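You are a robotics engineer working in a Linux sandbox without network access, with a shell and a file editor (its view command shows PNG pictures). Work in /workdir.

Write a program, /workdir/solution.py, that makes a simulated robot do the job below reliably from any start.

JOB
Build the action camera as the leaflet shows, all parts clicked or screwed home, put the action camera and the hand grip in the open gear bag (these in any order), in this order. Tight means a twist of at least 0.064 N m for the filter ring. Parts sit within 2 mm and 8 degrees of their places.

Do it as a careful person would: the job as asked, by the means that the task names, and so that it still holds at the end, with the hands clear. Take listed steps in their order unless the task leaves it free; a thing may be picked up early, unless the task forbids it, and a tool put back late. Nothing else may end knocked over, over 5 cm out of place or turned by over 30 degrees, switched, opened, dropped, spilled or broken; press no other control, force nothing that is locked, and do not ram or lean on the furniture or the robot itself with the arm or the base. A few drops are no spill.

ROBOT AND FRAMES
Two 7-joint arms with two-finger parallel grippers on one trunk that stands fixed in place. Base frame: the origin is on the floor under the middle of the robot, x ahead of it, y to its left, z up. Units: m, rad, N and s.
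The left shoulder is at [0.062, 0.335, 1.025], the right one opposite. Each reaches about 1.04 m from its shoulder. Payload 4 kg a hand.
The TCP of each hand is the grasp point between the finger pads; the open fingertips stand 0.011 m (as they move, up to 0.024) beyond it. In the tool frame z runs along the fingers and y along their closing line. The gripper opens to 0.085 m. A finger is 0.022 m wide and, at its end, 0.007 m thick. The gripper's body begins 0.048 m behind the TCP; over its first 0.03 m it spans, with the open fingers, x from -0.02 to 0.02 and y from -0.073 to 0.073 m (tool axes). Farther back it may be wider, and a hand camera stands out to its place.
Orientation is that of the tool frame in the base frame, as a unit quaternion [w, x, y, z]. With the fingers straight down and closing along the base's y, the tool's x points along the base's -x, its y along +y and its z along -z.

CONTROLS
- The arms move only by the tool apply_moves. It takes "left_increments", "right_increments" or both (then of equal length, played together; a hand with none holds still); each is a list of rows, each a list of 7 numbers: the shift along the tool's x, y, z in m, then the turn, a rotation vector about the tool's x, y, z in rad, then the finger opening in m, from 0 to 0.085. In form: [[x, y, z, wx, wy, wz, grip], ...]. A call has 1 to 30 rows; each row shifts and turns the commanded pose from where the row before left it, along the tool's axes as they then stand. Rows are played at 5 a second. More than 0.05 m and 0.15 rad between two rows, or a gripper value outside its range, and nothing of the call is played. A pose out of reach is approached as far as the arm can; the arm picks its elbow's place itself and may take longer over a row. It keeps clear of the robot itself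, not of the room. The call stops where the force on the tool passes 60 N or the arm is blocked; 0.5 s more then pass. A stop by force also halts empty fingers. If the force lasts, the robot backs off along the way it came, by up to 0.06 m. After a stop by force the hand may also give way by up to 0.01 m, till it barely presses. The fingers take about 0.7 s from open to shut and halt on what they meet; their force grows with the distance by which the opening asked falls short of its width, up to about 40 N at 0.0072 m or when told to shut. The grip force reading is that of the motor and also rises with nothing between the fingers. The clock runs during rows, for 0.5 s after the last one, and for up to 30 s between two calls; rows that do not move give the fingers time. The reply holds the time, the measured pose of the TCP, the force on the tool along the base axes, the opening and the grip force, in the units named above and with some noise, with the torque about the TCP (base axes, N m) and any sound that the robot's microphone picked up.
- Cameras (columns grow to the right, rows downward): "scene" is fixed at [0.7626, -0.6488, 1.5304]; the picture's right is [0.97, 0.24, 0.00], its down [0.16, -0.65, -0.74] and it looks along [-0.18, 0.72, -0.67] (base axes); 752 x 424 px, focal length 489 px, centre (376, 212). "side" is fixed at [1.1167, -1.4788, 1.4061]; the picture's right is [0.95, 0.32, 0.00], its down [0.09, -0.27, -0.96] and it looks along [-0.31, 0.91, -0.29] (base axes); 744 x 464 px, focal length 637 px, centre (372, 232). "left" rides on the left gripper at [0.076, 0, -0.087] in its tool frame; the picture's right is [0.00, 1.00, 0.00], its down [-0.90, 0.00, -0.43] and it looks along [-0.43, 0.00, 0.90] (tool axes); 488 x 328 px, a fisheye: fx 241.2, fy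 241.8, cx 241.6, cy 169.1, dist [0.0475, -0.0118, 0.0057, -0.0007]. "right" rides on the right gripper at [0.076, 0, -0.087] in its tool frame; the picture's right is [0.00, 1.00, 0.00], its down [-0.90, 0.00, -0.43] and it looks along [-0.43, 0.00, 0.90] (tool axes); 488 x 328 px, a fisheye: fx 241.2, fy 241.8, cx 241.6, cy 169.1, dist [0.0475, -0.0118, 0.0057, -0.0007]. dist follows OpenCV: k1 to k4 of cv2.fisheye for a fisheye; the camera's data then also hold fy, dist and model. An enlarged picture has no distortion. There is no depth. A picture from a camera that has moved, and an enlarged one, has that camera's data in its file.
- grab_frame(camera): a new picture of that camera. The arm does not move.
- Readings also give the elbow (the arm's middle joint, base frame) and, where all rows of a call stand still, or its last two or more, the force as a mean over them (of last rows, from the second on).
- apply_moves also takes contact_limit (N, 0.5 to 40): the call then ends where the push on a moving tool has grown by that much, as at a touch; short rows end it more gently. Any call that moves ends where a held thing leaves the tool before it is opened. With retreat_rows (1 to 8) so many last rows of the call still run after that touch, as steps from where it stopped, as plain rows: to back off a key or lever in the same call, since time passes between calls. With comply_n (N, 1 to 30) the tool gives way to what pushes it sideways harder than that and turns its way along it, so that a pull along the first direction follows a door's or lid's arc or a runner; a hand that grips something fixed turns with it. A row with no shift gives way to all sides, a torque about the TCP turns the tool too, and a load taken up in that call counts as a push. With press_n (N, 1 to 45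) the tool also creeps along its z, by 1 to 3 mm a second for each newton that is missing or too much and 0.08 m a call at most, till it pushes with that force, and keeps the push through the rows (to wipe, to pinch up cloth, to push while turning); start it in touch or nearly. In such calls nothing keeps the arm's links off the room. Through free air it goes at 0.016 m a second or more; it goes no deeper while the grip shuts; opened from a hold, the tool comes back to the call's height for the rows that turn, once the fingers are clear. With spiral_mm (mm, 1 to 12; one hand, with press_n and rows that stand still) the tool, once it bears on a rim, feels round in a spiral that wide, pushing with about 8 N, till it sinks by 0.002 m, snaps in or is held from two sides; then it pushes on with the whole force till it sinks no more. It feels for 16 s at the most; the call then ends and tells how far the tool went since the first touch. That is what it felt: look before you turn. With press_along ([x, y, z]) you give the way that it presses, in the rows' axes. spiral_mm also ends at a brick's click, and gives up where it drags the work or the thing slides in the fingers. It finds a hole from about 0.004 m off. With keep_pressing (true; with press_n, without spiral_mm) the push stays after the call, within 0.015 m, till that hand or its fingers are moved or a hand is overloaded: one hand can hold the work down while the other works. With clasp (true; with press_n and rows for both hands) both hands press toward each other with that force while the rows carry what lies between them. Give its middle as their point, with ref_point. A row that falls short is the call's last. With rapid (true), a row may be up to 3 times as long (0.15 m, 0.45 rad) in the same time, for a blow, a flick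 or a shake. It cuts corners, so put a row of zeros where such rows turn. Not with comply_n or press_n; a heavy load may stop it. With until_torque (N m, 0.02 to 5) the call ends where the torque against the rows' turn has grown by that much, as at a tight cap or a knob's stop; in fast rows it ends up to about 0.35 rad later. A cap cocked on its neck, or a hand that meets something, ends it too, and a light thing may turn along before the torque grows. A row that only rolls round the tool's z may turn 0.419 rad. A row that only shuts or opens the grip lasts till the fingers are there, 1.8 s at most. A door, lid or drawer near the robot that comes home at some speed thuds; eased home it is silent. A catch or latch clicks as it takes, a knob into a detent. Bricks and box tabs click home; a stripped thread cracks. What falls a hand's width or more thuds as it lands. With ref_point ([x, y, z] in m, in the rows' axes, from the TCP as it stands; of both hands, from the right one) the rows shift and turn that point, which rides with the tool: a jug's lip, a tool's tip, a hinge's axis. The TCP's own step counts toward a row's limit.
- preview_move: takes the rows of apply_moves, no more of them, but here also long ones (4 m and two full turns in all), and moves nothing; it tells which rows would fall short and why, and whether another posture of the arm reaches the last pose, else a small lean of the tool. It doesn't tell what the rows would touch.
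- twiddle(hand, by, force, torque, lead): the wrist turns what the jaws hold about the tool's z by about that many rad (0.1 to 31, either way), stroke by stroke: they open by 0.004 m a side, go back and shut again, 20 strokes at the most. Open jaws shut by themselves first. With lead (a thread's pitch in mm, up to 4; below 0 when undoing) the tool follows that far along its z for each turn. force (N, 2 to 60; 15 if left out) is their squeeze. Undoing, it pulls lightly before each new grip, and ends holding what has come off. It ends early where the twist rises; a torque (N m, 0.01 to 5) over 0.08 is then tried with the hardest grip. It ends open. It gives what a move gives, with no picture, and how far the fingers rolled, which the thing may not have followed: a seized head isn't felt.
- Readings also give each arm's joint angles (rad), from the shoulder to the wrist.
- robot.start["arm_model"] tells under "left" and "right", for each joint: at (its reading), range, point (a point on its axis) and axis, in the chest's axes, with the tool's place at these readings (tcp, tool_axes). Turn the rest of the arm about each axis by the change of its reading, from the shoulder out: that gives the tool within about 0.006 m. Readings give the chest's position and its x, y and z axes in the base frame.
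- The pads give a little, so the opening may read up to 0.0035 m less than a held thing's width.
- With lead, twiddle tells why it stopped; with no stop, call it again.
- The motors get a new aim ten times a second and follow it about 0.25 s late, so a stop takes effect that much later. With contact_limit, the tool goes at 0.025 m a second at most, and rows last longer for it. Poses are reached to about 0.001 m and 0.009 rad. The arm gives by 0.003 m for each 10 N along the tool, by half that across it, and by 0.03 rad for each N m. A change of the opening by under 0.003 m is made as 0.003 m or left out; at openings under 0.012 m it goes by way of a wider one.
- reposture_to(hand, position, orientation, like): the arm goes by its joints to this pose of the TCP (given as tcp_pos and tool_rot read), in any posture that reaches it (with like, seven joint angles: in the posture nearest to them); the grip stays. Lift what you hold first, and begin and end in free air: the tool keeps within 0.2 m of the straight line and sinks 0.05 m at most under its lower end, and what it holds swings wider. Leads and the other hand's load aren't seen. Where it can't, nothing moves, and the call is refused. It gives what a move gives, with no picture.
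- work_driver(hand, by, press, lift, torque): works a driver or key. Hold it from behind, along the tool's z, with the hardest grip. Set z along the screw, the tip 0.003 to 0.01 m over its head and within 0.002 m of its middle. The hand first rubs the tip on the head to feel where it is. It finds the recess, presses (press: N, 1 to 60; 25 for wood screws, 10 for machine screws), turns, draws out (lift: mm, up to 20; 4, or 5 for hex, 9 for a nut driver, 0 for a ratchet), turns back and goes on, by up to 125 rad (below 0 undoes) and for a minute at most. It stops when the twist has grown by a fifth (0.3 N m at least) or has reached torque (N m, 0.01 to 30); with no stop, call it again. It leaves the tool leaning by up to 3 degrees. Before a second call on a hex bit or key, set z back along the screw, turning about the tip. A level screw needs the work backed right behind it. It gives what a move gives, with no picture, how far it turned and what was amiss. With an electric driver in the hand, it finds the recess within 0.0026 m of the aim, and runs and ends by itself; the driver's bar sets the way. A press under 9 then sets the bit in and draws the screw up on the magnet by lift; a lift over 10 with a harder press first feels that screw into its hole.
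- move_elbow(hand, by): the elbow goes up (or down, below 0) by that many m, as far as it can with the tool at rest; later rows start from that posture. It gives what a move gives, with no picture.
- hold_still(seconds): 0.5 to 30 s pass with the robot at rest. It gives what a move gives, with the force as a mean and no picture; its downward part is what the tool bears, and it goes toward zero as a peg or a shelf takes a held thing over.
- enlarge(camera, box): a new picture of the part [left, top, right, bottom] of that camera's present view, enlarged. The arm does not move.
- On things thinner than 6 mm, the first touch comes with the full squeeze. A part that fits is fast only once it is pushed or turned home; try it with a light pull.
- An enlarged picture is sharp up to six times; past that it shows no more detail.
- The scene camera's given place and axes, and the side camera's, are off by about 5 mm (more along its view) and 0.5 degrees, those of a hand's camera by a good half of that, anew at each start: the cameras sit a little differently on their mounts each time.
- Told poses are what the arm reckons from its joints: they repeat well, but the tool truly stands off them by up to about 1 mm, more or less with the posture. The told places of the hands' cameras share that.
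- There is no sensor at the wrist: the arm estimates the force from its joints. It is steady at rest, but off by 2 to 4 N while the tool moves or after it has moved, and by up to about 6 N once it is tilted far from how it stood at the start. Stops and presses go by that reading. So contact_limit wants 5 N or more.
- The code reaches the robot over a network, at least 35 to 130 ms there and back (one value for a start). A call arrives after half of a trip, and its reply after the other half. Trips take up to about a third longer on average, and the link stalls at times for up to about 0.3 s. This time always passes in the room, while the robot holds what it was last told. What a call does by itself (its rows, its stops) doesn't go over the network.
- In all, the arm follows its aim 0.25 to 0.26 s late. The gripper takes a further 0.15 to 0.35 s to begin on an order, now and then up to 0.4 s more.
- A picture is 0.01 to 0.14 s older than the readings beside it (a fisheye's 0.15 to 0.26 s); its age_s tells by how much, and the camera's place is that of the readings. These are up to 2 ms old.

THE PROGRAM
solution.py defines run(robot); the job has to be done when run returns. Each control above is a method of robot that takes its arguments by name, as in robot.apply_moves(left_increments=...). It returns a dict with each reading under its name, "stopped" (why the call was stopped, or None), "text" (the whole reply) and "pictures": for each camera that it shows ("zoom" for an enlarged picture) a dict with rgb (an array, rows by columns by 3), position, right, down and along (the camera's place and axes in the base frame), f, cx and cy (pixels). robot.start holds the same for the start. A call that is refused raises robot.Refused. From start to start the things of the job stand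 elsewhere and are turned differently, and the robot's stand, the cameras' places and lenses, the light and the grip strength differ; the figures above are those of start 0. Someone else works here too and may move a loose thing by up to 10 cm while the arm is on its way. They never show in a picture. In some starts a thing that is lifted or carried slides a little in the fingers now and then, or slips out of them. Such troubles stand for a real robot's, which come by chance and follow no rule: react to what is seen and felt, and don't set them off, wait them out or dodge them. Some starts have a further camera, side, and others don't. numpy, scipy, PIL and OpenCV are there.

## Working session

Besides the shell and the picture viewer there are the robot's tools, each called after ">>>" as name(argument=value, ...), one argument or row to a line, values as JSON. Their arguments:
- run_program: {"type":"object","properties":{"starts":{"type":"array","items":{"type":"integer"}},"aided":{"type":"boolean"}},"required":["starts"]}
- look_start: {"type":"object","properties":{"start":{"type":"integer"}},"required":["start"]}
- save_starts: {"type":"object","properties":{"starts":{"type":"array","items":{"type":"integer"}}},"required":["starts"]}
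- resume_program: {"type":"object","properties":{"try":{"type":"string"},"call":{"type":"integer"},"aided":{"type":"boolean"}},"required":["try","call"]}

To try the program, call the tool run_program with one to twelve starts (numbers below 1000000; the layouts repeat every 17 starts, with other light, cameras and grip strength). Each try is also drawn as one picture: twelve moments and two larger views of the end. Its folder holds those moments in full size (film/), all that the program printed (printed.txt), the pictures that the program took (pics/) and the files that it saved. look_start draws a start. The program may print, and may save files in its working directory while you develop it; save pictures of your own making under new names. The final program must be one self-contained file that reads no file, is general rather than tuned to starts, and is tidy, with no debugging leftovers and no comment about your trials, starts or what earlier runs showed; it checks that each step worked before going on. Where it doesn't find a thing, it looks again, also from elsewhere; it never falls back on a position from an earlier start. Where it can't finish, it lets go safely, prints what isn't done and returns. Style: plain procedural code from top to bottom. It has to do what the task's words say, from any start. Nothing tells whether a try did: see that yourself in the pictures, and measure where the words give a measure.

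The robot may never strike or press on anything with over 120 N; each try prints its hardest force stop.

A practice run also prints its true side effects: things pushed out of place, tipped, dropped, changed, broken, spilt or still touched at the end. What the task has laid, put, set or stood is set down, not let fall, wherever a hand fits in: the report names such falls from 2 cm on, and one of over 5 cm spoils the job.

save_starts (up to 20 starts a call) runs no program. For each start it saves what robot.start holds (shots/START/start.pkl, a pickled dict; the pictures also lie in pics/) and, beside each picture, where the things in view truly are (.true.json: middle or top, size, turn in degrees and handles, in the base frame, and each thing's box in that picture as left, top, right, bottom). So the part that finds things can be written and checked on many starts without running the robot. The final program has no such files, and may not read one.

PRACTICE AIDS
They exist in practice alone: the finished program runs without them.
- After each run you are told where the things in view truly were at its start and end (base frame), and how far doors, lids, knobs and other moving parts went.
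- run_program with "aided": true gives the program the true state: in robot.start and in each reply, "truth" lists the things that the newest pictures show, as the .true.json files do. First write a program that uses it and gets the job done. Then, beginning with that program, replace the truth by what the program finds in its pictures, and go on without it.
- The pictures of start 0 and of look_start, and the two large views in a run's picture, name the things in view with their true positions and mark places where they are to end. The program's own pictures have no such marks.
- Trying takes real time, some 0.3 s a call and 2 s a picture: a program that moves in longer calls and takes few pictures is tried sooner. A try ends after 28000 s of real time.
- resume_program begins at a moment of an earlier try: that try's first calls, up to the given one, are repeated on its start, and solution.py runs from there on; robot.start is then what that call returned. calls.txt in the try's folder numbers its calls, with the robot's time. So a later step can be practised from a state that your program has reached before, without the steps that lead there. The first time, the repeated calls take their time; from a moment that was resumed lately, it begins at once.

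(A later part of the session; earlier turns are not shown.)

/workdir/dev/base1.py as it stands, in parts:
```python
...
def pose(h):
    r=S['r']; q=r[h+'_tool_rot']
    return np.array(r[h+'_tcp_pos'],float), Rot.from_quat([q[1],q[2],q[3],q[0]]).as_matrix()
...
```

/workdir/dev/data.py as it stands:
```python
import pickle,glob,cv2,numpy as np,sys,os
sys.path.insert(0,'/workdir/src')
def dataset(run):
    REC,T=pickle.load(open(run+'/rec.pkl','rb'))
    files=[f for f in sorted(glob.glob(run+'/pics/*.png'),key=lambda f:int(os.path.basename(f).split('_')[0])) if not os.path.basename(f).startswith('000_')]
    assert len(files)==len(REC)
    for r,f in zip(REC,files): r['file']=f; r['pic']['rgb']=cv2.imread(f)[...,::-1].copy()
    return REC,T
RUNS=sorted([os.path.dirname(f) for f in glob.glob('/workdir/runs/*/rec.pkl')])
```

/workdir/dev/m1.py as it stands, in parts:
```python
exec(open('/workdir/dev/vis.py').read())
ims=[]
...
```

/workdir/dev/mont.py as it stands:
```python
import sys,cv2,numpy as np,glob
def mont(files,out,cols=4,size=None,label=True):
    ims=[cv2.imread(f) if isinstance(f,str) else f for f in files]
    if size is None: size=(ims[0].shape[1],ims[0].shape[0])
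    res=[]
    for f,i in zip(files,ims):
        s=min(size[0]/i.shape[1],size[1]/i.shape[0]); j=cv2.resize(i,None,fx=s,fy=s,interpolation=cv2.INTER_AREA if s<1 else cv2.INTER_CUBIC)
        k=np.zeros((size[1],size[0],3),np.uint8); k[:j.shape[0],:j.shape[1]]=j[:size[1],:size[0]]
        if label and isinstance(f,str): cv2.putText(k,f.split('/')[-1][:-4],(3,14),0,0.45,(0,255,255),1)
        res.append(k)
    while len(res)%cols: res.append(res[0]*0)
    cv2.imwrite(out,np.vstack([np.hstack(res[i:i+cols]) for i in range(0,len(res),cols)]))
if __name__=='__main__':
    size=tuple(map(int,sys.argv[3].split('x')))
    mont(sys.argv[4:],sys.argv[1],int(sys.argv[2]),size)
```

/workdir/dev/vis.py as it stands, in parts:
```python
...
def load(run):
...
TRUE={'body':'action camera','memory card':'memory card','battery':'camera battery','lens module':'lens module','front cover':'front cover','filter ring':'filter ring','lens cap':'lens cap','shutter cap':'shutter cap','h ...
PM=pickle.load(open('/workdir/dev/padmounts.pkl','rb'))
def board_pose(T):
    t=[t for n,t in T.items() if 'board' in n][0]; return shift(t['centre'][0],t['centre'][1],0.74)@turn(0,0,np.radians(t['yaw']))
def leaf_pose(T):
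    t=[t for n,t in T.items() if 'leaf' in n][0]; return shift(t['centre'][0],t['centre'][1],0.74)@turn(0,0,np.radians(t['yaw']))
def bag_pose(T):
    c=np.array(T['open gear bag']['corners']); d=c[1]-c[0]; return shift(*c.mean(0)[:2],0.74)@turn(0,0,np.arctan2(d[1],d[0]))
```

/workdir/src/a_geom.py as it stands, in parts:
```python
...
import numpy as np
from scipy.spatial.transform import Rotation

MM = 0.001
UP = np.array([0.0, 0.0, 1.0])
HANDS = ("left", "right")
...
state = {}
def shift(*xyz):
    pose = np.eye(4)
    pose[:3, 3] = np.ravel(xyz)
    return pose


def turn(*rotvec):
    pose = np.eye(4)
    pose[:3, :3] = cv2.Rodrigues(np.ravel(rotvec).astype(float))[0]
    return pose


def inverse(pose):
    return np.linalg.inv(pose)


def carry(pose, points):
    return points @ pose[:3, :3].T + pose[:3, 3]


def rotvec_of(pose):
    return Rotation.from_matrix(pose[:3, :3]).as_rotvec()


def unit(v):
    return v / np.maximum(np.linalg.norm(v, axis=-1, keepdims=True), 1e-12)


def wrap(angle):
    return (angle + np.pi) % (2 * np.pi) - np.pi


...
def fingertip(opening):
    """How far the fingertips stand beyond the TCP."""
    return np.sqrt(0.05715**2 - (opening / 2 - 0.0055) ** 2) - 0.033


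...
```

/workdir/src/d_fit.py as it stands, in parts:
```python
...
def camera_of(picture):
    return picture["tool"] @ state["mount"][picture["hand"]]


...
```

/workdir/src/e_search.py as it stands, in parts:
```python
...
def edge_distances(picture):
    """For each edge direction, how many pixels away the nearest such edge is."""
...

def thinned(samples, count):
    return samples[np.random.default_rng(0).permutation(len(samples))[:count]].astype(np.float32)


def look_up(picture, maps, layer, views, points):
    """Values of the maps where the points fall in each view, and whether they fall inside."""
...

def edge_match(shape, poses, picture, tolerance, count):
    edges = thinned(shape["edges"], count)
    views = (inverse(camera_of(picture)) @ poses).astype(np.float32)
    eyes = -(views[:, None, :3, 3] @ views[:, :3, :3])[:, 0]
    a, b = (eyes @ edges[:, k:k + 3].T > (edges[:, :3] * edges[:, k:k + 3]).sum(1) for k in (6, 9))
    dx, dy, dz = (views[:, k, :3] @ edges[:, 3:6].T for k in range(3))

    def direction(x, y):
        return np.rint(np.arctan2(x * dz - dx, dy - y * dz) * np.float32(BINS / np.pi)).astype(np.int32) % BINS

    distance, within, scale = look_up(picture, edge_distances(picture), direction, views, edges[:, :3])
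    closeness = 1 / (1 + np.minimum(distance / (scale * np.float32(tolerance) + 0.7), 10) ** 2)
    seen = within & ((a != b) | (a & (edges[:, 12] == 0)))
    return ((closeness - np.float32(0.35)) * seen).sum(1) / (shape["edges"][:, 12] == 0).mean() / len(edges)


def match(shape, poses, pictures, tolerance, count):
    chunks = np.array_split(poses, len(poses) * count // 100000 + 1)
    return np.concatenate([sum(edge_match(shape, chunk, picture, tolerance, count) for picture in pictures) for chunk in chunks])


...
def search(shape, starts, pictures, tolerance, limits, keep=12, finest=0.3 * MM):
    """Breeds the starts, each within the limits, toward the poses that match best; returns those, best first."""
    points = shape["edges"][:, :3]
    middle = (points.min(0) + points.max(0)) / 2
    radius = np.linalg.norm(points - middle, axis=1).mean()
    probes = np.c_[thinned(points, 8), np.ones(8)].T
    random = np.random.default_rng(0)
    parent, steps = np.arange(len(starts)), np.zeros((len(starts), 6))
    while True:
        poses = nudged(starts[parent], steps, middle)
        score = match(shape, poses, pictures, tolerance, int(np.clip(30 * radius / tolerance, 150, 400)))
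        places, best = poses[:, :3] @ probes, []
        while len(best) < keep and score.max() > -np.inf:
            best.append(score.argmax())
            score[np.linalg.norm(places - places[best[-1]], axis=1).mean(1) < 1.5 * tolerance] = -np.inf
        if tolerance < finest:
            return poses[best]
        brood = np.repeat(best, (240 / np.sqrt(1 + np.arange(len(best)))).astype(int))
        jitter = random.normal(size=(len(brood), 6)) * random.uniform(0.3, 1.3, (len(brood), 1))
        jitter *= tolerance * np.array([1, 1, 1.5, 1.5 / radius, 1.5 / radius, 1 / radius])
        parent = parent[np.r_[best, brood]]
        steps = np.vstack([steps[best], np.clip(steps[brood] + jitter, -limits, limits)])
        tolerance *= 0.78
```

View /tmp/m.png

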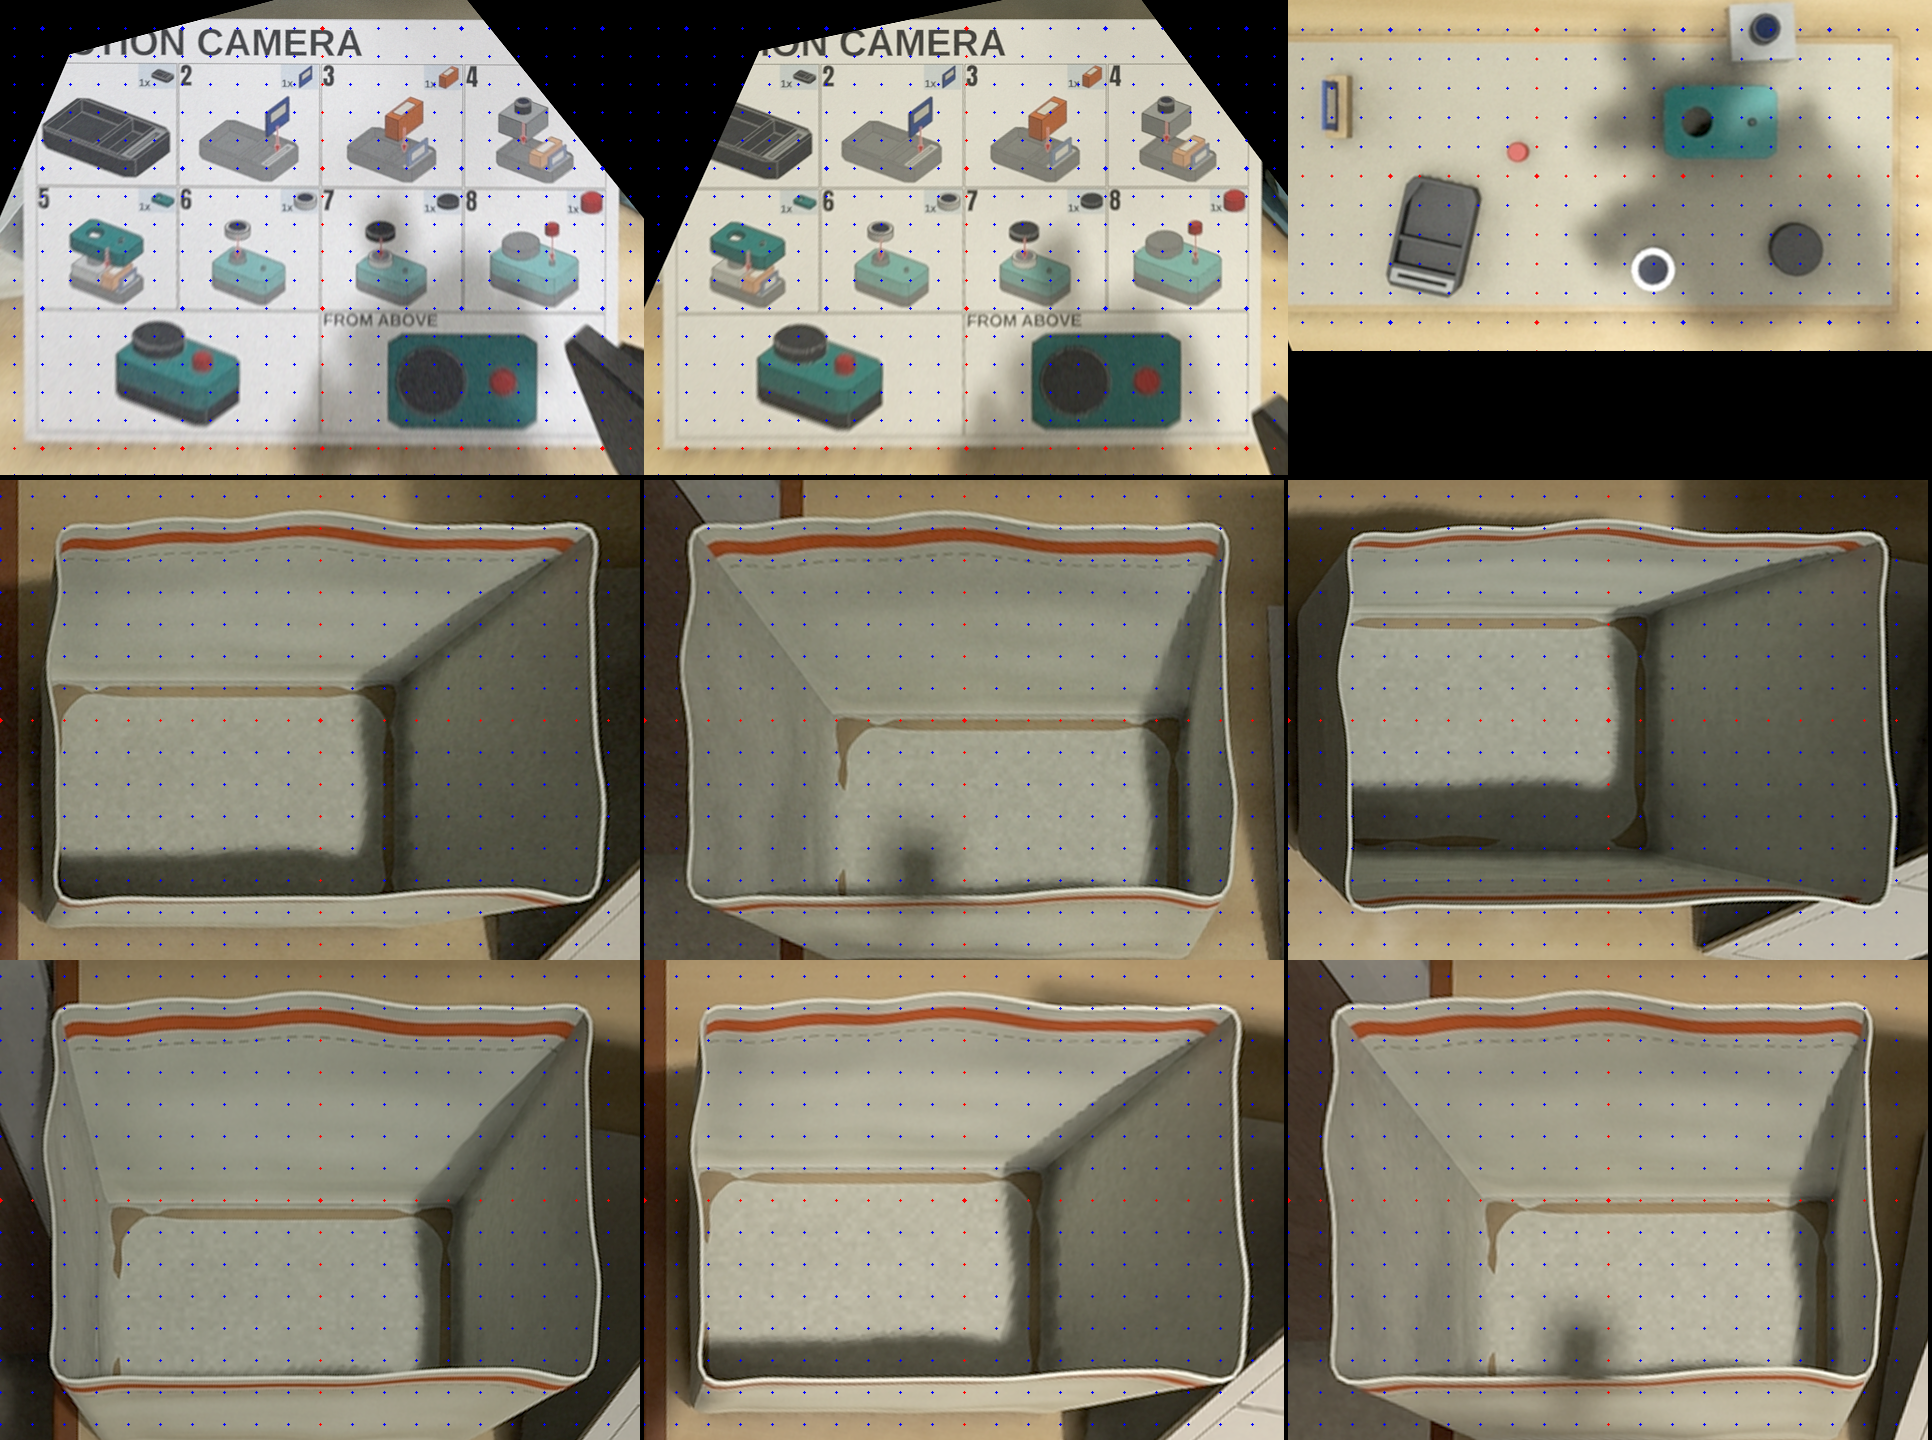

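```bash
cd /workdir; python3 - <<'E'
s=open('src/a_geom.py').read()
s=s.replace("from scipy.spatial.transform import Rotation","from scipy.spatial import cKDTree\nfrom scipy.spatial.transform import Rotation")
open('src/a_geom.py','w').write(s)
E
cat > src/b_shapes.py <<'E'


# ---------------------------------------------------------------- shapes
# A shape holds convex solids (rows of planes), edge samples (point, tangent, the normals of the two
# faces that meet there, 1 if seen only as an outline) and paint samples (point, normal, colour).

# Ranges of log(red / green), log(blue / green) and brightness, where the board's mat is neutral.
COLOURS = {"dark": ((-0.15, 0.04), (0.0, 0.25), (0, 0.48)), "grey": ((-0.12, 0.0), (0.06, 0.2), (0.2, 1.1)),
           "white": ((-0.1, 0.02), (0.03, 0.2), (0.5, 9)), "blue": ((-0.8, 0.0), (0.24, 1.3), (0, 1.2)),
           "orange": ((0.3, 0.9), (-1.5, -0.1), (0.2, 9)), "teal": ((-2.5, -0.3), (-0.1, 0.3), (0.1, 9)),
           "red": ((0.45, 2.5), (-0.25, 0.25), (0.15, 9)), "yellow": ((0.15, 0.5), (-3, -0.8), (0.1, 9)),
           "pale": ((-0.05, 0.03), (-0.04, 0.05), (0.3, 9)), "wood": ((0.05, 0.22), (-0.5, -0.09), (0.3, 9))}


def oblong(length, width, cut=(0, 0), x=0.0, y=0.0):
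    a, b = length / 2, width / 2
    half = [(a, -b), (a, b)] if not cut[0] else [(a - cut[0], -b), (a, cut[1] - b), (a, b - cut[1]), (a - cut[0], b)]
    return np.vstack([half, -np.array(half)]) + (x, y)


def circle(diameter, x=0.0, y=0.0, count=24):
    angle = np.arange(count) * 2 * np.pi / count
    return np.c_[np.cos(angle), np.sin(angle)] * diameter / 2 / np.cos(np.pi / count) + (x, y)


def edge_samples(a, b, normal_a, normal_b, spacing, outline_only=False):
    count = max(1, int(np.linalg.norm(b - a) / spacing))
    points = a + np.outer((np.arange(count) + 0.5) / count, b - a)
    return np.hstack([points * MM, np.tile([*unit(b - a), *normal_a, *normal_b, outline_only], (count, 1))])


def paint_samples(corners, normal, colour, spacing):
    middle, sides = corners.mean(0), np.roll(corners, -1, 0) - corners
    count = int(np.linalg.norm(corners - middle, axis=1).max() / spacing)
    a, b = np.mgrid[-count:count + 1, -count:count + 1].reshape(2, -1, 1) * spacing
    points = middle + a * unit(sides[0]) + b * np.cross(normal, unit(sides[0]))
    inward = unit(np.cross(normal, sides))
    depth = (points @ inward.T - (corners * inward).sum(1)).min(1)
    points = points[depth >= min(depth.max() - 1e-6, spacing / 3)]
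    return np.hstack([points * MM, np.tile([*normal, list(COLOURS).index(colour)], (len(points), 1))])


def block(outline, levels, colour="dark", spacing=2.0):
    """A convex upright solid. A level is a height, or a height and how far the outline is set in there."""
    outward = unit(np.roll(outline, -1, 0) - outline)[:, ::-1] * (1, -1)
    mitre = outward + np.roll(outward, 1, 0)
    mitre /= (mitre * outward).sum(1, keepdims=True)
    levels = [level if isinstance(level, tuple) else (level, 0) for level in levels]
    loops = [np.c_[outline - inset * mitre, np.full(len(outline), z)] for z, inset in levels]
    bands = [unit(np.cross(np.roll(a, -1, 0) - a, b - a)) for a, b in zip(loops, loops[1:])]
    faces = [np.tile(-UP, (len(outline), 1)), *bands, np.tile(UP, (len(outline), 1))]
    edges = []
    paint = [paint_samples(loops[0][::-1], -UP, colour, 2 * spacing), paint_samples(loops[-1], UP, colour, 2 * spacing)]
    for i in range(len(outline)):
        j = (i + 1) % len(outline)
        for k, loop in enumerate(loops):
            edges.append(edge_samples(loop[i], loop[j], faces[k][i], faces[k + 1][i], spacing))
        for low, high, band in zip(loops, loops[1:], bands):
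            if high[0, 2] - low[0, 2] > 1.5 * spacing:
                edges.append(edge_samples(low[j], high[j], band[i], band[j], spacing, len(outline) > 8))
                paint.append(paint_samples(np.array([low[i], low[j], high[j], high[i]]), band[i], colour, 3 * spacing))
    planes = [np.c_[band, (band * loop).sum(1) * MM] for band, loop in zip(bands, loops)]
    planes = np.vstack([*planes, [*-UP, -levels[0][0] * MM], [*UP, levels[-1][0] * MM]])
    return {"solids": [planes], "edges": np.vstack(edges), "paint": np.vstack(paint)}


def mark(outline, z, colour=None, spacing=2.0):
    """An outline drawn on an upward face; of two corners, a line."""
    corners = np.c_[outline, np.full(len(outline), z)]
    ends = np.roll(corners, -1, 0) if len(corners) > 2 else corners[1:]
    edges = [edge_samples(a, b, UP, UP, spacing) for a, b in zip(corners, ends)]
    paint = paint_samples(corners, UP, colour, 2 * spacing) if colour else np.zeros((0, 7))
    return {"solids": [], "edges": np.vstack(edges), "paint": paint}


def moved(pose, shape):
    spin, edges, paint = pose[:3, :3].T, shape["edges"].copy(), shape["paint"].copy()
    edges[:, :3], paint[:, :3] = carry(pose, edges[:, :3]), carry(pose, paint[:, :3])
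    edges[:, 3:12] = (edges[:, 3:12].reshape(-1, 3) @ spin).reshape(-1, 9)
    paint[:, 3:6] = paint[:, 3:6] @ spin
    solids = [np.c_[s[:, :3] @ spin, s[:, 3] + s[:, :3] @ spin @ pose[:3, 3]] for s in shape["solids"]]
    return {"solids": solids, "edges": edges, "paint": paint}


def joined(*shapes, overlap=3.0):
    """One shape of several; later paint covers the earlier paint that lies within overlap of it."""
    paint = shapes[0]["paint"]
    for shape in shapes[1:]:
        apart = cKDTree(shape["paint"][:, :3]).query(paint[:, :3])[0]
        paint = np.vstack([paint[apart > overlap * MM], shape["paint"]])
    return {"solids": [solid for shape in shapes for solid in shape["solids"]],
            "edges": np.vstack([shape["edges"] for shape in shapes]), "paint": paint}


def crossing(points, ways, planes, margin=0.0):
    """At what shares of their ways the points enter and leave a solid that is grown by margin."""
    outside = points @ planes[:, :3].T - planes[:, 3] - margin
    rate = ways @ planes[:, :3].T
    share = -outside / np.where(rate == 0, 1e-12, rate)
    return np.where(rate < 0, share, 0).max(1).clip(0), np.where(rate >= 0, share, 1).min(1)


def hidden(points, eye, solids, margin=0.0):
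    """Which points have a solid between them and the eye."""
    result = np.zeros(len(points), bool)
    for planes in solids:
        result |= np.less(*crossing(points, eye - points, planes, margin))
    return result


def exposed(shape):
    """The shape without the samples that can't be seen from above."""
    eyes = np.c_[circle(0.3, count=8), np.full(8, 0.2)]
    covered = {key: np.all([hidden(shape[key][:, :3], eye, shape["solids"], -0.15 * MM) for eye in eyes], 0)
               for key in ("edges", "paint")}
    return dict(shape, **{key: shape[key][~covered[key]] for key in covered})


def visible_edges(shape, eye):
    edges = shape["edges"]
    ray = unit(eye - edges[:, :3])
    a, b = (ray * edges[:, 6:9]).sum(1), (ray * edges[:, 9:12]).sum(1)
    # Beside a face seen almost edge-on, only its outer border can be told.
    crease = np.minimum(a, b) > 0.06
    outline = (a * b < 0) & (np.maximum(a, b) > 0)
    edges = edges[outline | (crease & (edges[:, 12] == 0))]
    return edges[~hidden(edges[:, :3], eye, shape["solids"], -0.15 * MM)]


def points_of(shape):
    return np.vstack([shape["edges"][:, :3], shape["paint"][:, :3]])


def middle_of(shape):
    return (shape["edges"][:, :3].min(0) + shape["edges"][:, :3].max(0)) / 2
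E
cat > src/c_parts.py <<'E'


# ---------------------------------------------------------------- the things of the job
# Each stands on its origin. Their sizes are given in mm.

def line(a, b, z, spacing=2.0):
    return mark(np.array([a, b]), z, None, spacing)


TABLE = 0.74
CASE = oblong(73.7, 47.7, (6.6, 4.4))
LENS_X, BATTERY_X, POST_X, SLOT_X = -15.5, 13.95, 20.0, 29.0

SHAPES = {
    "body": joined(
        dict(block(CASE, [0.7, 14]), solids=block(CASE, [0, 13])["solids"]),
        mark(oblong(8.64, 41.46, x=29.4), 13, "grey", 1.5), mark(oblong(3.04, 33.05, x=SLOT_X), 13, "dark", 1.5),
        line((-34.13, -13.8), (-34.13, 13.8), 14), *[line((x, -20.5), (x, 20.5), 13) for x in (3.2, 5.8, 22.17)],
        *[line((-34.13, 13.8 * side), (-16.8, 21.16 * side), 14) for side in (1, -1)],
        *[line((-16.8, 21.16 * side), (22, 21.16 * side), 14) for side in (1, -1)], overlap=2),
    "memory card": joined(block(oblong(2.15, 32), [0, 24], "blue", 1.0), *[
        moved(turn(0, 0, side) @ turn(0, np.pi / 2, 0), mark(oblong(9.4, 22.1, x=-16.3), 1.08, "pale", 1.0))
        for side in (0, np.pi)], overlap=1.9),
    "battery": joined(block(oblong(15, 40.6), [0.8, 24], "orange", 1.5), mark(oblong(10.1, 24.1), 24.2, "white", 1.5), overlap=2),
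    "lens module": joined(block(oblong(36.1, 41.1), [0.9, 24], "grey"), block(circle(18.8), [24, 34.85, (36, 0.96)]),
                          mark(circle(14), 36.2, "blue")),
    "front cover": joined(block(CASE, [0, 17], "teal"), dict(mark(circle(20.8, LENS_X), 17), paint=np.zeros((0, 7))),
                          block(circle(5.45, POST_X, count=12), [17, 21.1, (22.1, 1)])),
    "filter ring": joined(block(circle(28.6), [0, (10, 0.35)], "white", 1.2), mark(circle(21), 9.9, "blue", 1.2), overlap=2),
    "lens cap": block(circle(35.4), [0, 8.5, (10, 1.15)], "dark", 1.5),
    "shutter cap": block(circle(13.57), [0, 7.74, (9, 1.19)], "red", 1.0),
    "hand grip": joined(block(circle(33.3), [2, 19]), block(circle(33), [19, (60, 1.3)], "yellow"),
                        block(circle(33), [(60, 1.3), 80], "yellow"), block(circle(33.8), [80, 90, (93.8, 7)]),
                        block(circle(5.85, count=12), [93.8, 99], "white")),
    "holder": joined(block(oblong(13.7, 41.65), [0, 8.85], "wood"), mark(oblong(3.7, 33.7), 8.85)),
    "board": exposed(joined(dict(mark(oblong(560, 250), 0, "wood", 10), edges=np.zeros((0, 13))),
                            block(oblong(500, 190), [0, 9], "wood", 10), mark(oblong(490, 182), 9, "pale", 10), overlap=15)),
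    "leaflet": moved(turn(np.pi / 3, 0, 0), joined(
        dict(mark(oblong(422, 304, y=154), 0, "pale", 10), solids=block(oblong(422, 304, y=154), [-4, 0], "pale", 50)["solids"]),
        *[line((-203, y), (203, y), 0, 10) for y in (98, 187, 274)],
        mark(oblong(106, 68, (8, 6), 100, 48), 0, "teal", 4), mark(circle(48, 78, 48), 0, "dark", 4),
        mark(oblong(70, 24, x=-103, y=52), 0, "teal", 4), overlap=8)),
    "bag": dict(joined(block(oblong(161, 111), [0, (122, -3)], "pale", 6), *[
        moved(turn(np.pi / 2 * side, 0, 0), mark(oblong(150, 5, y=113 * side), -58, "orange", 3)) for side in (1, -1)]),
        solids=[block(wall, [0, top], spacing=50)["solids"][0] for wall, top in (
            (oblong(170, 8, y=57), 125), (oblong(170, 8, y=-57), 125), (oblong(8, 120, x=82), 125),
            (oblong(8, 120, x=-82), 125), (oblong(160, 110), 3))]),
}
E
python3 - <<'E'
s=open('/workdir/src/e_search.py').read()
a=s.index("def thinned"); 
s=s[:a]+'''def colour_maps(picture):
    """For each colour, how well each pixel agrees with it."""
    if "colours" not in picture:
        image = picture["image"] + 8
        value = picture["image"].max(2)
        features = (np.log(image[..., 0] / image[..., 1]), np.log(image[..., 2] / image[..., 1]), value / np.percentile(value, 85))
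        picture["colours"] = np.array([
            np.clip(1 - sum(np.maximum(np.maximum(low - feature, feature - high), 0) / softness
                            for feature, (low, high), softness in zip(features, ranges, (0.06, 0.06, 0.15))), 0, 1)
            for ranges in COLOURS.values()], np.float32)
    return picture["colours"]


'''+s[a:]
s=s.replace('''def match(shape, poses, pictures, tolerance, count):
    chunks = np.array_split(poses, len(poses) * count // 100000 + 1)
    return np.concatenate([sum(edge_match(shape, chunk, picture, tolerance, count) for picture in pictures) for chunk in chunks])
''','''def paint_match(paint, views, eyes, picture):
    agreement, within, _ = look_up(picture, colour_maps(picture), lambda x, y: paint[:, 6].astype(np.int32), views, paint[:, :3])
    seen = within & (eyes @ paint[:, 3:6].T > (paint[:, :3] * paint[:, 3:6]).sum(1))
    return ((agreement - np.float32(0.4)) * seen).mean(1)


def match(shape, poses, pictures, tolerance, count):
    """How well the edges and colours of the shape at each pose agree with the pictures."""
    edges, paint = thinned(shape["edges"], count), thinned(shape["paint"], count // 2)
    score = np.zeros(len(poses))
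    for picture in pictures:
        for chunk in np.array_split(np.arange(len(poses)), len(poses) * count // 100000 + 1):
            views = (inverse(camera_of(picture)) @ poses[chunk]).astype(np.float32)
            eyes = -(views[:, None, :3, 3] @ views[:, :3, :3])[:, 0]
            score[chunk] += edge_match(edges, views, eyes, picture, tolerance) + 0.5 * paint_match(paint, views, eyes, picture)
    return score
''')
s=s.replace('''def edge_match(shape, poses, picture, tolerance, count):
    edges = thinned(shape["edges"], count)
    views = (inverse(camera_of(picture)) @ poses).astype(np.float32)
    eyes = -(views[:, None, :3, 3] @ views[:, :3, :3])[:, 0]
''','''def edge_match(edges, views, eyes, picture, tolerance):
''').replace('''.sum(1) / (shape["edges"][:, 12] == 0).mean() / len(edges)''','''.sum(1) / (edges[:, 12] == 0).sum()''')
s=s.replace('''    points = shape["edges"][:, :3]
    middle = (points.min(0) + points.max(0)) / 2
''','''    points, middle = shape["edges"][:, :3], middle_of(shape)
''')
s=s.replace('''        places, best = poses[:, :3] @ probes, []
        while len(best) < keep and score.max() > -np.inf:
            best.append(score.argmax())
            score[np.linalg.norm(places - places[best[-1]], axis=1).mean(1) < 1.5 * tolerance] = -np.inf
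        if tolerance < finest:
            return poses[best]
''','''        if tolerance < finest:
            return poses[score.argmax()], score.max()
        places, best = poses[:, :3] @ probes, []
        while len(best) < keep and score.max() > -np.inf:
            best.append(score.argmax())
            score[np.linalg.norm(places - places[best[-1]], axis=1).mean(1) < 1.5 * tolerance] = -np.inf
''').replace("toward the poses that match best; returns those, best first.","toward the pose that matches best; returns it and its score.")
open('/workdir/src/e_search.py','w').write(s)
E
sed -n 28,125p src/e_search.py
```

```text
        picture["distances"] = np.array([
            cv2.distanceTransform((~mask | (np.cos(2 * (angle - np.pi * k / BINS)) < 0.8)).astype(np.uint8), cv2.DIST_L2, 3)
            for k in range(BINS)])
    return picture["distances"]


def colour_maps(picture):
    """For each colour, how well each pixel agrees with it."""
    if "colours" not in picture:
        image = picture["image"] + 8
        value = picture["image"].max(2)
        features = (np.log(image[..., 0] / image[..., 1]), np.log(image[..., 2] / image[..., 1]), value / np.percentile(value, 85))
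        picture["colours"] = np.array([
            np.clip(1 - sum(np.maximum(np.maximum(low - feature, feature - high), 0) / softness
                            for feature, (low, high), softness in zip(features, ranges, (0.06, 0.06, 0.15))), 0, 1)
            for ranges in COLOURS.values()], np.float32)
    return picture["colours"]


def thinned(samples, count):
    return samples[np.random.default_rng(0).permutation(len(samples))[:count]].astype(np.float32)


def look_up(picture, maps, layer, views, points):
    """Values of the maps where the points fall in each view, and whether they fall inside."""
    height, width = maps.shape[1:]
    x, y, z = (views[:, k, :3] @ points.T + views[:, k, 3:] for k in range(3))
    scale = np.float32(picture["f"]) / np.maximum(z, np.float32(0.01))
    column, row = ((v * scale + np.float32(c + 0.5)).astype(np.int32) for v, c in zip((x, y), picture["centre"]))
    within = (column >= 0) & (column < width) & (row >= 0) & (row < height)
    index = (layer(x / z, y / z) * height + row) * width + column
    return maps.take(index, mode="clip"), within & picture["free"].take(row * width + column, mode="clip"), scale


def edge_match(edges, views, eyes, picture, tolerance):
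    a, b = (eyes @ edges[:, k:k + 3].T > (edges[:, :3] * edges[:, k:k + 3]).sum(1) for k in (6, 9))
    dx, dy, dz = (views[:, k, :3] @ edges[:, 3:6].T for k in range(3))

    def direction(x, y):
        return np.rint(np.arctan2(x * dz - dx, dy - y * dz) * np.float32(BINS / np.pi)).astype(np.int32) % BINS

    distance, within, scale = look_up(picture, edge_distances(picture), direction, views, edges[:, :3])
    closeness = 1 / (1 + np.minimum(distance / (scale * np.float32(tolerance) + 0.7), 10) ** 2)
    seen = within & ((a != b) | (a & (edges[:, 12] == 0)))
    return ((closeness - np.float32(0.35)) * seen).sum(1) / (edges[:, 12] == 0).sum()


def paint_match(paint, views, eyes, picture):
    agreement, within, _ = look_up(picture, colour_maps(picture), lambda x, y: paint[:, 6].astype(np.int32), views, paint[:, :3])
    seen = within & (eyes @ paint[:, 3:6].T > (paint[:, :3] * paint[:, 3:6]).sum(1))
    return ((agreement - np.float32(0.4)) * seen).mean(1)


def match(shape, poses, pictures, tolerance, count):
    """How well the edges and colours of the shape at each pose agree with the pictures."""
    edges, paint = thinned(shape["edges"], count), thinned(shape["paint"], count // 2)
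    score = np.zeros(len(poses))
    for picture in pictures:
        for chunk in np.array_split(np.arange(len(poses)), len(poses) * count // 100000 + 1):
            views = (inverse(camera_of(picture)) @ poses[chunk]).astype(np.float32)
            eyes = -(views[:, None, :3, 3] @ views[:, :3, :3])[:, 0]
            score[chunk] += edge_match(edges, views, eyes, picture, tolerance) + 0.5 * paint_match(paint, views, eyes, picture)
    return score


def nudged(poses, steps, middle):
    """The poses shifted, and turned about the shape's middle, along the outer frame's axes."""
    spin = Rotation.from_rotvec(steps[:, 3:]).as_matrix()
    result = poses.copy()
    result[:, :3, :3] = spin @ poses[:, :3, :3]
    result[:, :3, 3] += steps[:, :3] + (poses[:, :3, :3] - result[:, :3, :3]) @ middle
    return result


def search(shape, starts, pictures, tolerance, limits, keep=12, finest=0.3 * MM):
    """Breeds the starts, each within the limits, toward the pose that matches best; returns it and its score."""
    points, middle = shape["edges"][:, :3], middle_of(shape)
    radius = np.linalg.norm(points - middle, axis=1).mean()
    probes = np.c_[thinned(points, 8), np.ones(8)].T
    random = np.random.default_rng(0)
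    parent, steps = np.arange(len(starts)), np.zeros((len(starts), 6))
    while True:
        poses = nudged(starts[parent], steps, middle)
        score = match(shape, poses, pictures, tolerance, int(np.clip(30 * radius / tolerance, 150, 400)))
        if tolerance < finest:
            return poses[score.argmax()], score.max()
        places, best = poses[:, :3] @ probes, []
        while len(best) < keep and score.max() > -np.inf:
            best.append(score.argmax())
            score[np.linalg.norm(places - places[best[-1]], axis=1).mean(1) < 1.5 * tolerance] = -np.inf
        brood = np.repeat(best, (240 / np.sqrt(1 + np.arange(len(best)))).astype(int))
        jitter = random.normal(size=(len(brood), 6)) * random.uniform(0.3, 1.3, (len(brood), 1))
        jitter *= tolerance * np.array([1, 1, 1.5, 1.5 / radius, 1.5 / radius, 1 / radius])
        parent = parent[np.r_[best, brood]]
        steps = np.vstack([steps[best], np.clip(steps[brood] + jitter, -limits, limits)])
        tolerance *= 0.78
```

```bash
cd /workdir; python3 - <<'E'
s=open('src/c_parts.py').read()
s=s.replace('''dict(mark(circle(20.8, LENS_X), 17), paint=np.zeros((0, 7))),''','''mark(circle(20.8, LENS_X), 17),''')
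s+='''ROUND = ("filter ring", "lens cap", "shutter cap", "hand grip")
# The turns about its upright after which a thing looks and fits the same.
SAME = {"memory card": 2, "battery": 2, "lens module": 2, "board": 2, "bag": 2}


def pads_shape(opening):
    """The two finger pads in the tool's frame."""
    arc = np.linspace(0, np.pi / 2, 5)
    corner = np.c_[6.07 + 4.9 * np.cos(arc), 4.9 * np.sin(arc) - 4.9]
    pad = block(np.vstack([(-10.97, -37.42), (10.97, -37.42), corner, corner[::-1] * (-1, 1)]), [0, 5.06, 6.61], "dark", 1.0)
    x, y, z = pad["edges"][:, :3].T / MM
    pad["edges"] = pad["edges"][(y > -37.4) | (z > 5) | (abs(x) > 10.9)]
    pad = moved(shift(0, opening / 2 + 6.61 * MM, fingertip(opening)) @ turn(np.pi / 2, 0, 0), pad)
    return joined(pad, moved(turn(0, 0, np.pi), pad), overlap=0)


def fingers_shape(opening):
    """The pads, and what carries them."""
    half, tip = opening / 2 / MM, fingertip(opening) / MM
    links = np.float32([(half + 1, tip - 42), (half + 12, tip - 38), (half + 31, tip - 46),
                        (62 + half / 6, tip - 88 - min(half / 2, 12)), (62 + half / 6, -95), (8, -95)])
    finger = moved(turn(np.full(3, 2 * np.pi / 3**1.5)), joined(
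        block(oblong(7.4, 33.5, x=half + 10.3, y=tip - 23.25), [-7.5, 7.5]),
        block(cv2.convexHull(links)[:, 0].astype(float), [-18, 18], spacing=3), overlap=0))
    return joined(pads_shape(opening), finger, moved(turn(0, 0, np.pi), finger), overlap=0)


PALM = joined(
    block(oblong(40, 74), [-104, -48], spacing=4), block(circle(76, count=12), [-330, -104], spacing=6),
    block(oblong(23, 33, x=-41.5), [-121, -85], spacing=3), block(oblong(44, 88, x=55), [-165, -141], spacing=5),
    block(oblong(40, 12, x=55), [-125, -104], spacing=4),
    moved(shift(0.0816, 0, -0.1) @ turn(0, -0.445, 0), block(oblong(24, 32), [-12, 12], spacing=3)), overlap=0)
MOUNT = shift(0.076, 0, -0.087) @ turn(0, -0.445, 0) @ turn(0, 0, np.pi / 2)
'''
open('src/c_parts.py','w').write(s)
E
cat > src/f_find.py <<'E'


# ---------------------------------------------------------------- the map of the table

CELL = 2 * MM
CORNER = np.array([0.1, -0.6])
GRID = CORNER + CELL * np.dstack(np.mgrid[:550, :620])
FLAT = np.array([1.0, 1.0, 0.0, 0.0, 0.0, 1.0])


def cells_of(points):
    cells = np.rint((points[..., :2] - CORNER) / CELL).astype(int).clip(0, np.subtract(GRID.shape[:2], 1))
    return cells[..., 0], cells[..., 1]


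def placed(name):
    return moved(state["at"][name], state["shapes"][name])


def relief(*left_out):
    """Height of the table and of all that stands on it, cell by cell."""
    heights = np.full(GRID.shape[:2], TABLE, np.float32)
    for name in set(state["at"]) - set(left_out):
        shape = placed(name)
        window = tuple(slice(max(cells.min() - 4, 0), cells.max() + 5) for cells in cells_of(shape["edges"]))
        sky = np.insert(GRID[window].reshape(-1, 2), 2, TABLE + 1, axis=1)
        for planes in shape["solids"]:
            enter, leave = crossing(sky, -UP, planes)
            heights[window] = np.maximum(heights[window], np.where(enter < leave, TABLE + 1 - enter, 0).reshape(GRID[window].shape[:2]))
    return heights


def masked(picture, solids, margin):
    """The picture with the pixels left out that show these solids."""
    camera = camera_of(picture)
    height, width = picture["free"].shape
    places = np.dstack(np.meshgrid(np.arange(1.5, width, 4), np.arange(1.5, height, 4)))
    far = carry(camera, np.insert((places.reshape(-1, 2) - picture["centre"]) / picture["f"], 2, 1, axis=1))
    covered = hidden(far, camera[:3, 3], solids, margin).reshape(places.shape[:2]).astype(np.uint8)
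    return dict(picture, free=picture["free"] & (cv2.resize(covered, (width, height), interpolation=cv2.INTER_NEAREST) == 0))


def rests(name):
    """The ways a thing can lie on a level top with its middle over the origin, the upright one first."""
    quarter = np.pi / 2
    tumbles = {"memory card": [(0, quarter, 0)], "battery": [(0, quarter, 0), (quarter, 0, 0), (0, np.pi, 0)],
               "lens module": [(0, quarter, 0), (quarter, 0, 0)], "shutter cap": [(0, quarter, 0)], "hand grip": [(0, quarter, 0)]}
    shape, poses = state["shapes"][name], [np.eye(4)]
    for tumble in tumbles.get(name, []):
        tumbled = moved(turn(tumble), shape)
        poses.append(shift(-middle_of(tumbled)[:2].tolist()[0], -middle_of(tumbled)[1], -tumbled["edges"][:, 2].min()) @ turn(tumble))
    return poses


def spread(name, rest, places, heights, yaw_step):
    """Poses of a thing that rests at each of the places, turned every way."""
    upright = rest[2, 2] > 0.9
    span = yaw_step if upright and name in ROUND else 2 * np.pi / (SAME.get(name, 1) if upright else 1)
    poses = np.tile([turn(0, 0, yaw) @ rest for yaw in np.arange(0, span - 1e-6, yaw_step)], (len(places), 1, 1, 1))
    poses[:, :, :3, 3] += np.c_[places, heights[cells_of(places)]][:, None]
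    return poses.reshape(-1, 4, 4)


def square(half, step):
    count = int(round(half / step))
    return np.mgrid[-count:count + 1, -count:count + 1].reshape(2, -1).T * step


def blobs(name, pictures, heights, count):
    """The places where the thing's main colour stands out most from what is around."""
    shape = SHAPES[name]
    colour = np.bincount(shape["paint"][:, 6].astype(int)).argmax()
    size = np.sort(np.ptp(shape["edges"][:, :3], axis=0))[1]
    points = np.dstack([GRID, heights + 0.7 * size])[::2, ::2].astype(np.float32)
    evidence = np.zeros(points.shape[:2], np.float32)
    for picture in pictures:
        view = inverse(camera_of(picture))[None].astype(np.float32)
        agreement, within, _ = look_up(picture, colour_maps(picture), lambda x, y: colour, view, points.reshape(-1, 3))
        evidence += (agreement * within).reshape(evidence.shape)
    blur = size / CELL / 6
    contrast = cv2.GaussianBlur(evidence, (0, 0), blur) - cv2.GaussianBlur(evidence, (0, 0), 2.5 * blur)
    peaks = (contrast >= cv2.dilate(contrast, np.ones((5, 5)))) & (heights[::2, ::2] < TABLE + 0.06)
    return points[peaks][np.argsort(-contrast[peaks])[:count], :2]


def find_furniture(name, pictures):
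    """Pose of the board, the leaflet or the bag."""
    places = np.array([0.6, 0.0]) + square(0.42, 0.03)
    starts = spread(name, np.eye(4), places, np.full(GRID.shape[:2], TABLE), 0.2)
    return search(SHAPES[name], starts, pictures, 0.015, FLAT * 0.3, finest=1.2 * MM)


def find_part(name, pictures, heights):
    """Pose of a part that may lie anywhere, good to a few mm."""
    places = (blobs(name, pictures, heights, 8)[:, None] + square(0.012, 0.006)).reshape(-1, 2)
    starts = np.vstack([spread(name, rest, places, heights, 0.35) for rest in rests(name)])
    return search(state["shapes"][name], starts, pictures, 0.004, FLAT * 0.3, finest=0.8 * MM)
E
cat >> dev/vis.py <<'E'
def tint_of(images):
    px=np.vstack([im.reshape(-1,3)[::7] for im in images])+8
    px=px[(px[:,1]>np.percentile(px[:,1],55))&(px.max(1)<255)]
    cool=px[:,2]/px[:,0]; lo,hi=np.percentile(cool,(70,90)); t=px[(cool>lo)&(cool<hi)].mean(0)-8
    return t/t[1]
def ready(run,tags=None):
    R,T=load(run); state['mount']={h:PM[run,h] for h in HANDS}
    tint={h:tint_of([r['image'] for r in R if r['hand']==h and r['tag'][:4]=='tile']) for h in HANDS}
    R=[r for r in R if r['hand'] and r['key']=='zoom']
    out=[]
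    for r in R:
        if tags and not r['tag'].startswith(tags): continue
        r['image']=(r['image']/tint[r['hand']]).astype(np.float32); r['blinds']=moved(r['tool'],fingers_shape(r['w']))['solids']; r['free']=np.ones((488,488),bool)
        out.append(masked(r,r['blinds'],0.0015))
    state['at']={}; state['shapes']=dict(SHAPES); state['shapes']['memory card']=joined(SHAPES['holder'],SHAPES['memory card']); state['tint']=tint
    return out,T
E
cat > dev/s1.py <<'E'
exec(open('/workdir/dev/vis.py').read())
import time
a,b=int(sys.argv[1]),int(sys.argv[2]); ims=[]
for run in RUNS[a:b]:
    pics,T=ready(run,'tile'); t0=time.time(); out=[]; orig=pics
    for p in pics: edge_distances(p); colour_maps(p)
    for name,P in(('board',board_pose(T)),('leaflet',leaf_pose(T)@shift(0,-0.096,0)),('bag',bag_pose(T))):
        Q,s=find_furniture(name,pics); state['at'][name]=Q
        E=inverse(P)@Q; out.append(f"{name[:4]} {E[0,3]*1000:.0f},{E[1,3]*1000:.0f},{np.degrees(wrap(2*rotvec_of(E)[2])/2):.1f} {s:.2f}")
        if name!='board': pics=[masked(p,placed(name)['solids'],0.002) for p in pics]
    t1=time.time()
    for name in('hand grip','front cover','body','battery','lens module','filter ring','memory card','lens cap','shutter cap'):
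        Q,s=find_part(name,pics,relief()); state['at'][name]=Q
        e=(carry(Q,middle_of(SHAPES[name]))-T[TRUE[name]]['centre'])*1000
        out.append(f"{name.split()[-1][:4]} {np.linalg.norm(e):.0f}{'L' if Q[2,2]<0.9 else ''} {s:.2f}"+('!!!' if np.linalg.norm(e)>6 else ''))
        pics=[masked(p,placed(name)['solids'],0.001) for p in pics]
    print(run[-2:],' | '.join(out),f'{t1-t0:.1f} {time.time()-t1:.1f}',flush=True)
E
(python3 dev/s1.py 0 9 > /tmp/a.txt 2>&1 &  python3 dev/s1.py 9 17 > /tmp/b.txt 2>&1; wait); cat /tmp/a.txt /tmp/b.txt
```

```text
17 boar -1,1,-0.0 1.21 | leaf 2,-2,-0.1 0.51 | bag 121,-326,-4.3 0.07 | grip 754 0.00!!! | cove 1 0.49 | body 1 0.83 | batt 1 0.67 | modu 9 0.16!!! | ring 0 1.02 | card 191 0.02!!! | cap 1 1.09 | cap 1 1.07 5.3 6.4
18 boar 0,2,-0.0 1.09 | leaf 3,-1,0.2 0.71 | bag 128,-312,-3.0 -0.04 | grip 2 0.59 | cove 1 0.93 | body 1 0.80 | batt 1L 0.93 | modu 6 0.28 | ring 1 1.20 | card 786 0.00!!! | cap 2 1.10 | cap 1 1.09 5.2 6.6
/workdir/src/e_search.py:58: RuntimeWarning: divide by zero encountered in divide
  index = (layer(x / z, y / z) * height + row) * width + column
19 boar 1,2,0.2 0.90 | leaf 3,-1,0.6 0.83 | bag 135,-313,0.2 0.06 | grip 2 0.76 | cove 1 0.59 | body 1 0.45 | batt 202L 0.10!!! | modu 1 0.86 | ring 90 -0.09!!! | card 267 -0.02!!! | cap 729 0.05!!! | cap 318L 0.04!!! 7.1 5.8
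20 boar -1,1,0.3 1.33 | leaf 1,-1,-0.5 0.47 | bag 109,-324,-1.5 0.05 | grip 2 0.34 | cove 1 0.60 | body 1 0.96 | batt 185L 0.21!!! | modu 372L 0.19!!! | ring 716 0.00!!! | card 2 0.04 | cap 1 1.05 | cap 1 0.68 6.3 6.0
21 boar 1,1,-0.2 1.22 | leaf 1,-2,-0.2 0.69 | bag 290,-343,0.1 0.14 | grip 2 0.66 | cove 868 0.00!!! | body 1 0.63 | batt 1 1.28 | modu 1 0.84 | ring 752 0.00!!! | card 1 0.59 | cap 580 0.14!!! | cap 340L 0.22!!! 5.4 6.0
22 boar 0,-0,-0.2 0.78 | leaf 1,1,-0.3 1.06 | bag 159,-292,1.6 0.08 | grip 2 0.33 | cove 1 0.91 | body 744 0.08!!! | batt 2 0.41 | modu 7 0.22!!! | ring 1 0.38 | card 779 0.00!!! | cap 1 0.57 | cap 2 0.48 6.5 5.5
23 boar 1,1,-0.2 1.11 | leaf 2,-2,-0.2 0.46 | bag 202,-331,1.4 0.10 | grip 2 1.11 | cove 1 0.49 | body 409 0.05!!! | batt 7 0.49!!! | modu 389L 0.21!!! | ring 194 0.07!!! | card 1 0.34 | cap 2 0.59 | cap 257L 0.42!!! 5.6 5.4
24 boar 1,3,-0.0 0.79 | leaf 1,0,0.2 1.05 | bag 142,-295,-0.1 0.16 | grip 2L 0.43 | cove 1 0.94 | body 222 -0.00!!! | batt 2 0.73 | modu 1 0.68 | ring 1 0.82 | card 779 0.00!!! | cap 1 0.56 | cap 338L -0.07!!! 5.2 5.6
25 boar 1,1,0.1 1.29 | leaf -140,-191,0.1 0.09 | bag 2,2,-0.9 0.39 | grip 2 0.93 | cove 405 0.05!!! | body 572 0.07!!! | batt 273 0.25!!! | modu 6 0.41 | ring 113 0.08!!! | card 819 0.00!!! | cap 547 0.08!!! | cap 1 1.22 5.2 4.8
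26 boar 1,0,-0.0 1.03 | leaf 2,-2,0.8 0.68 | bag 199,-321,-0.8 0.07 | grip 2 0.97 | cove 1 0.69 | body 353 0.04!!! | batt 4 0.76 | modu 1 0.62 | ring 161 0.13!!! | card 1 0.18 | cap 1 0.92 | cap 366L 0.29!!! 5.1 6.9
27 boar 1,2,0.2 0.88 | leaf 1,1,-0.2 0.81 | bag 89,-339,0.6 0.08 | grip 2 0.67 | cove 1 1.08 | body 1 0.80 | batt 1 0.69 | modu 1 1.11 | ring 1 1.59 | card 1 0.11 | cap 2 1.11 | cap 1 1.65 5.2 7.0
/workdir/src/e_search.py:58: RuntimeWarning: divide by zero encountered in divide
  index = (layer(x / z, y / z) * height + row) * width + column
28 boar 2,2,-0.1 1.35 | leaf 2,-0,-0.3 0.41 | bag 56,-337,-0.0 0.12 | grip 2 0.26 | cove 2 0.79 | body 1 0.98 | batt 1L 1.01 | modu 1 0.66 | ring 99 0.04!!! | card 2 0.03 | cap 2 0.64 | cap 177L 0.41!!! 6.8 6.6
29 boar 0,1,-0.0 1.16 | leaf 1,-3,-0.4 0.53 | bag 143,-314,-0.7 0.07 | grip 2 0.44 | cove 1 0.64 | body 0 0.72 | batt 1 0.82 | modu 1 0.53 | ring 142 0.04!!! | card 776 0.00!!! | cap 0 0.88 | cap 1 1.24 4.9 7.2
30 boar 1,0,0.1 1.13 | leaf 2,-3,-0.1 0.63 | bag 121,-308,-18.3 0.04 | grip 2 0.49 | cove 2 0.58 | body 2 0.72 | batt 2 1.23 | modu 2 0.79 | ring 2 1.04 | card 825 0.00!!! | cap 2 0.97 | cap 2 1.20 6.6 5.5
31 boar 0,3,0.0 1.28 | leaf 1,1,-0.1 0.36 | bag 110,-324,-2.3 0.06 | grip 796 0.00!!! | cove 1 0.54 | body 1 0.90 | batt 1 0.74 | modu 1 0.35 | ring 72 -0.01!!! | card 3 0.02 | cap 478 0.11!!! | cap 257L 0.33!!! 5.0 5.8
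32 boar -0,1,-0.1 0.97 | leaf 3,1,0.7 0.52 | bag 129,-320,-0.3 0.03 | grip 2 0.86 | cove 0 0.73 | body 2 0.25 | batt 1 0.87 | modu 1 0.37 | ring 0 0.99 | card 3 0.08 | cap 0 0.58 | cap 360L 0.37!!! 4.9 6.3
33 boar 2,2,0.1 1.30 | leaf 2,-2,-0.6 0.53 | bag 113,-328,-4.8 0.05 | grip 2 0.43 | cove 2 0.71 | body 317 0.06!!! | batt 372L 0.24!!! | modu 1 0.60 | ring 2 1.10 | card 1 0.05 | cap 2 0.94 | cap 2 0.90 5.4 6.1
```

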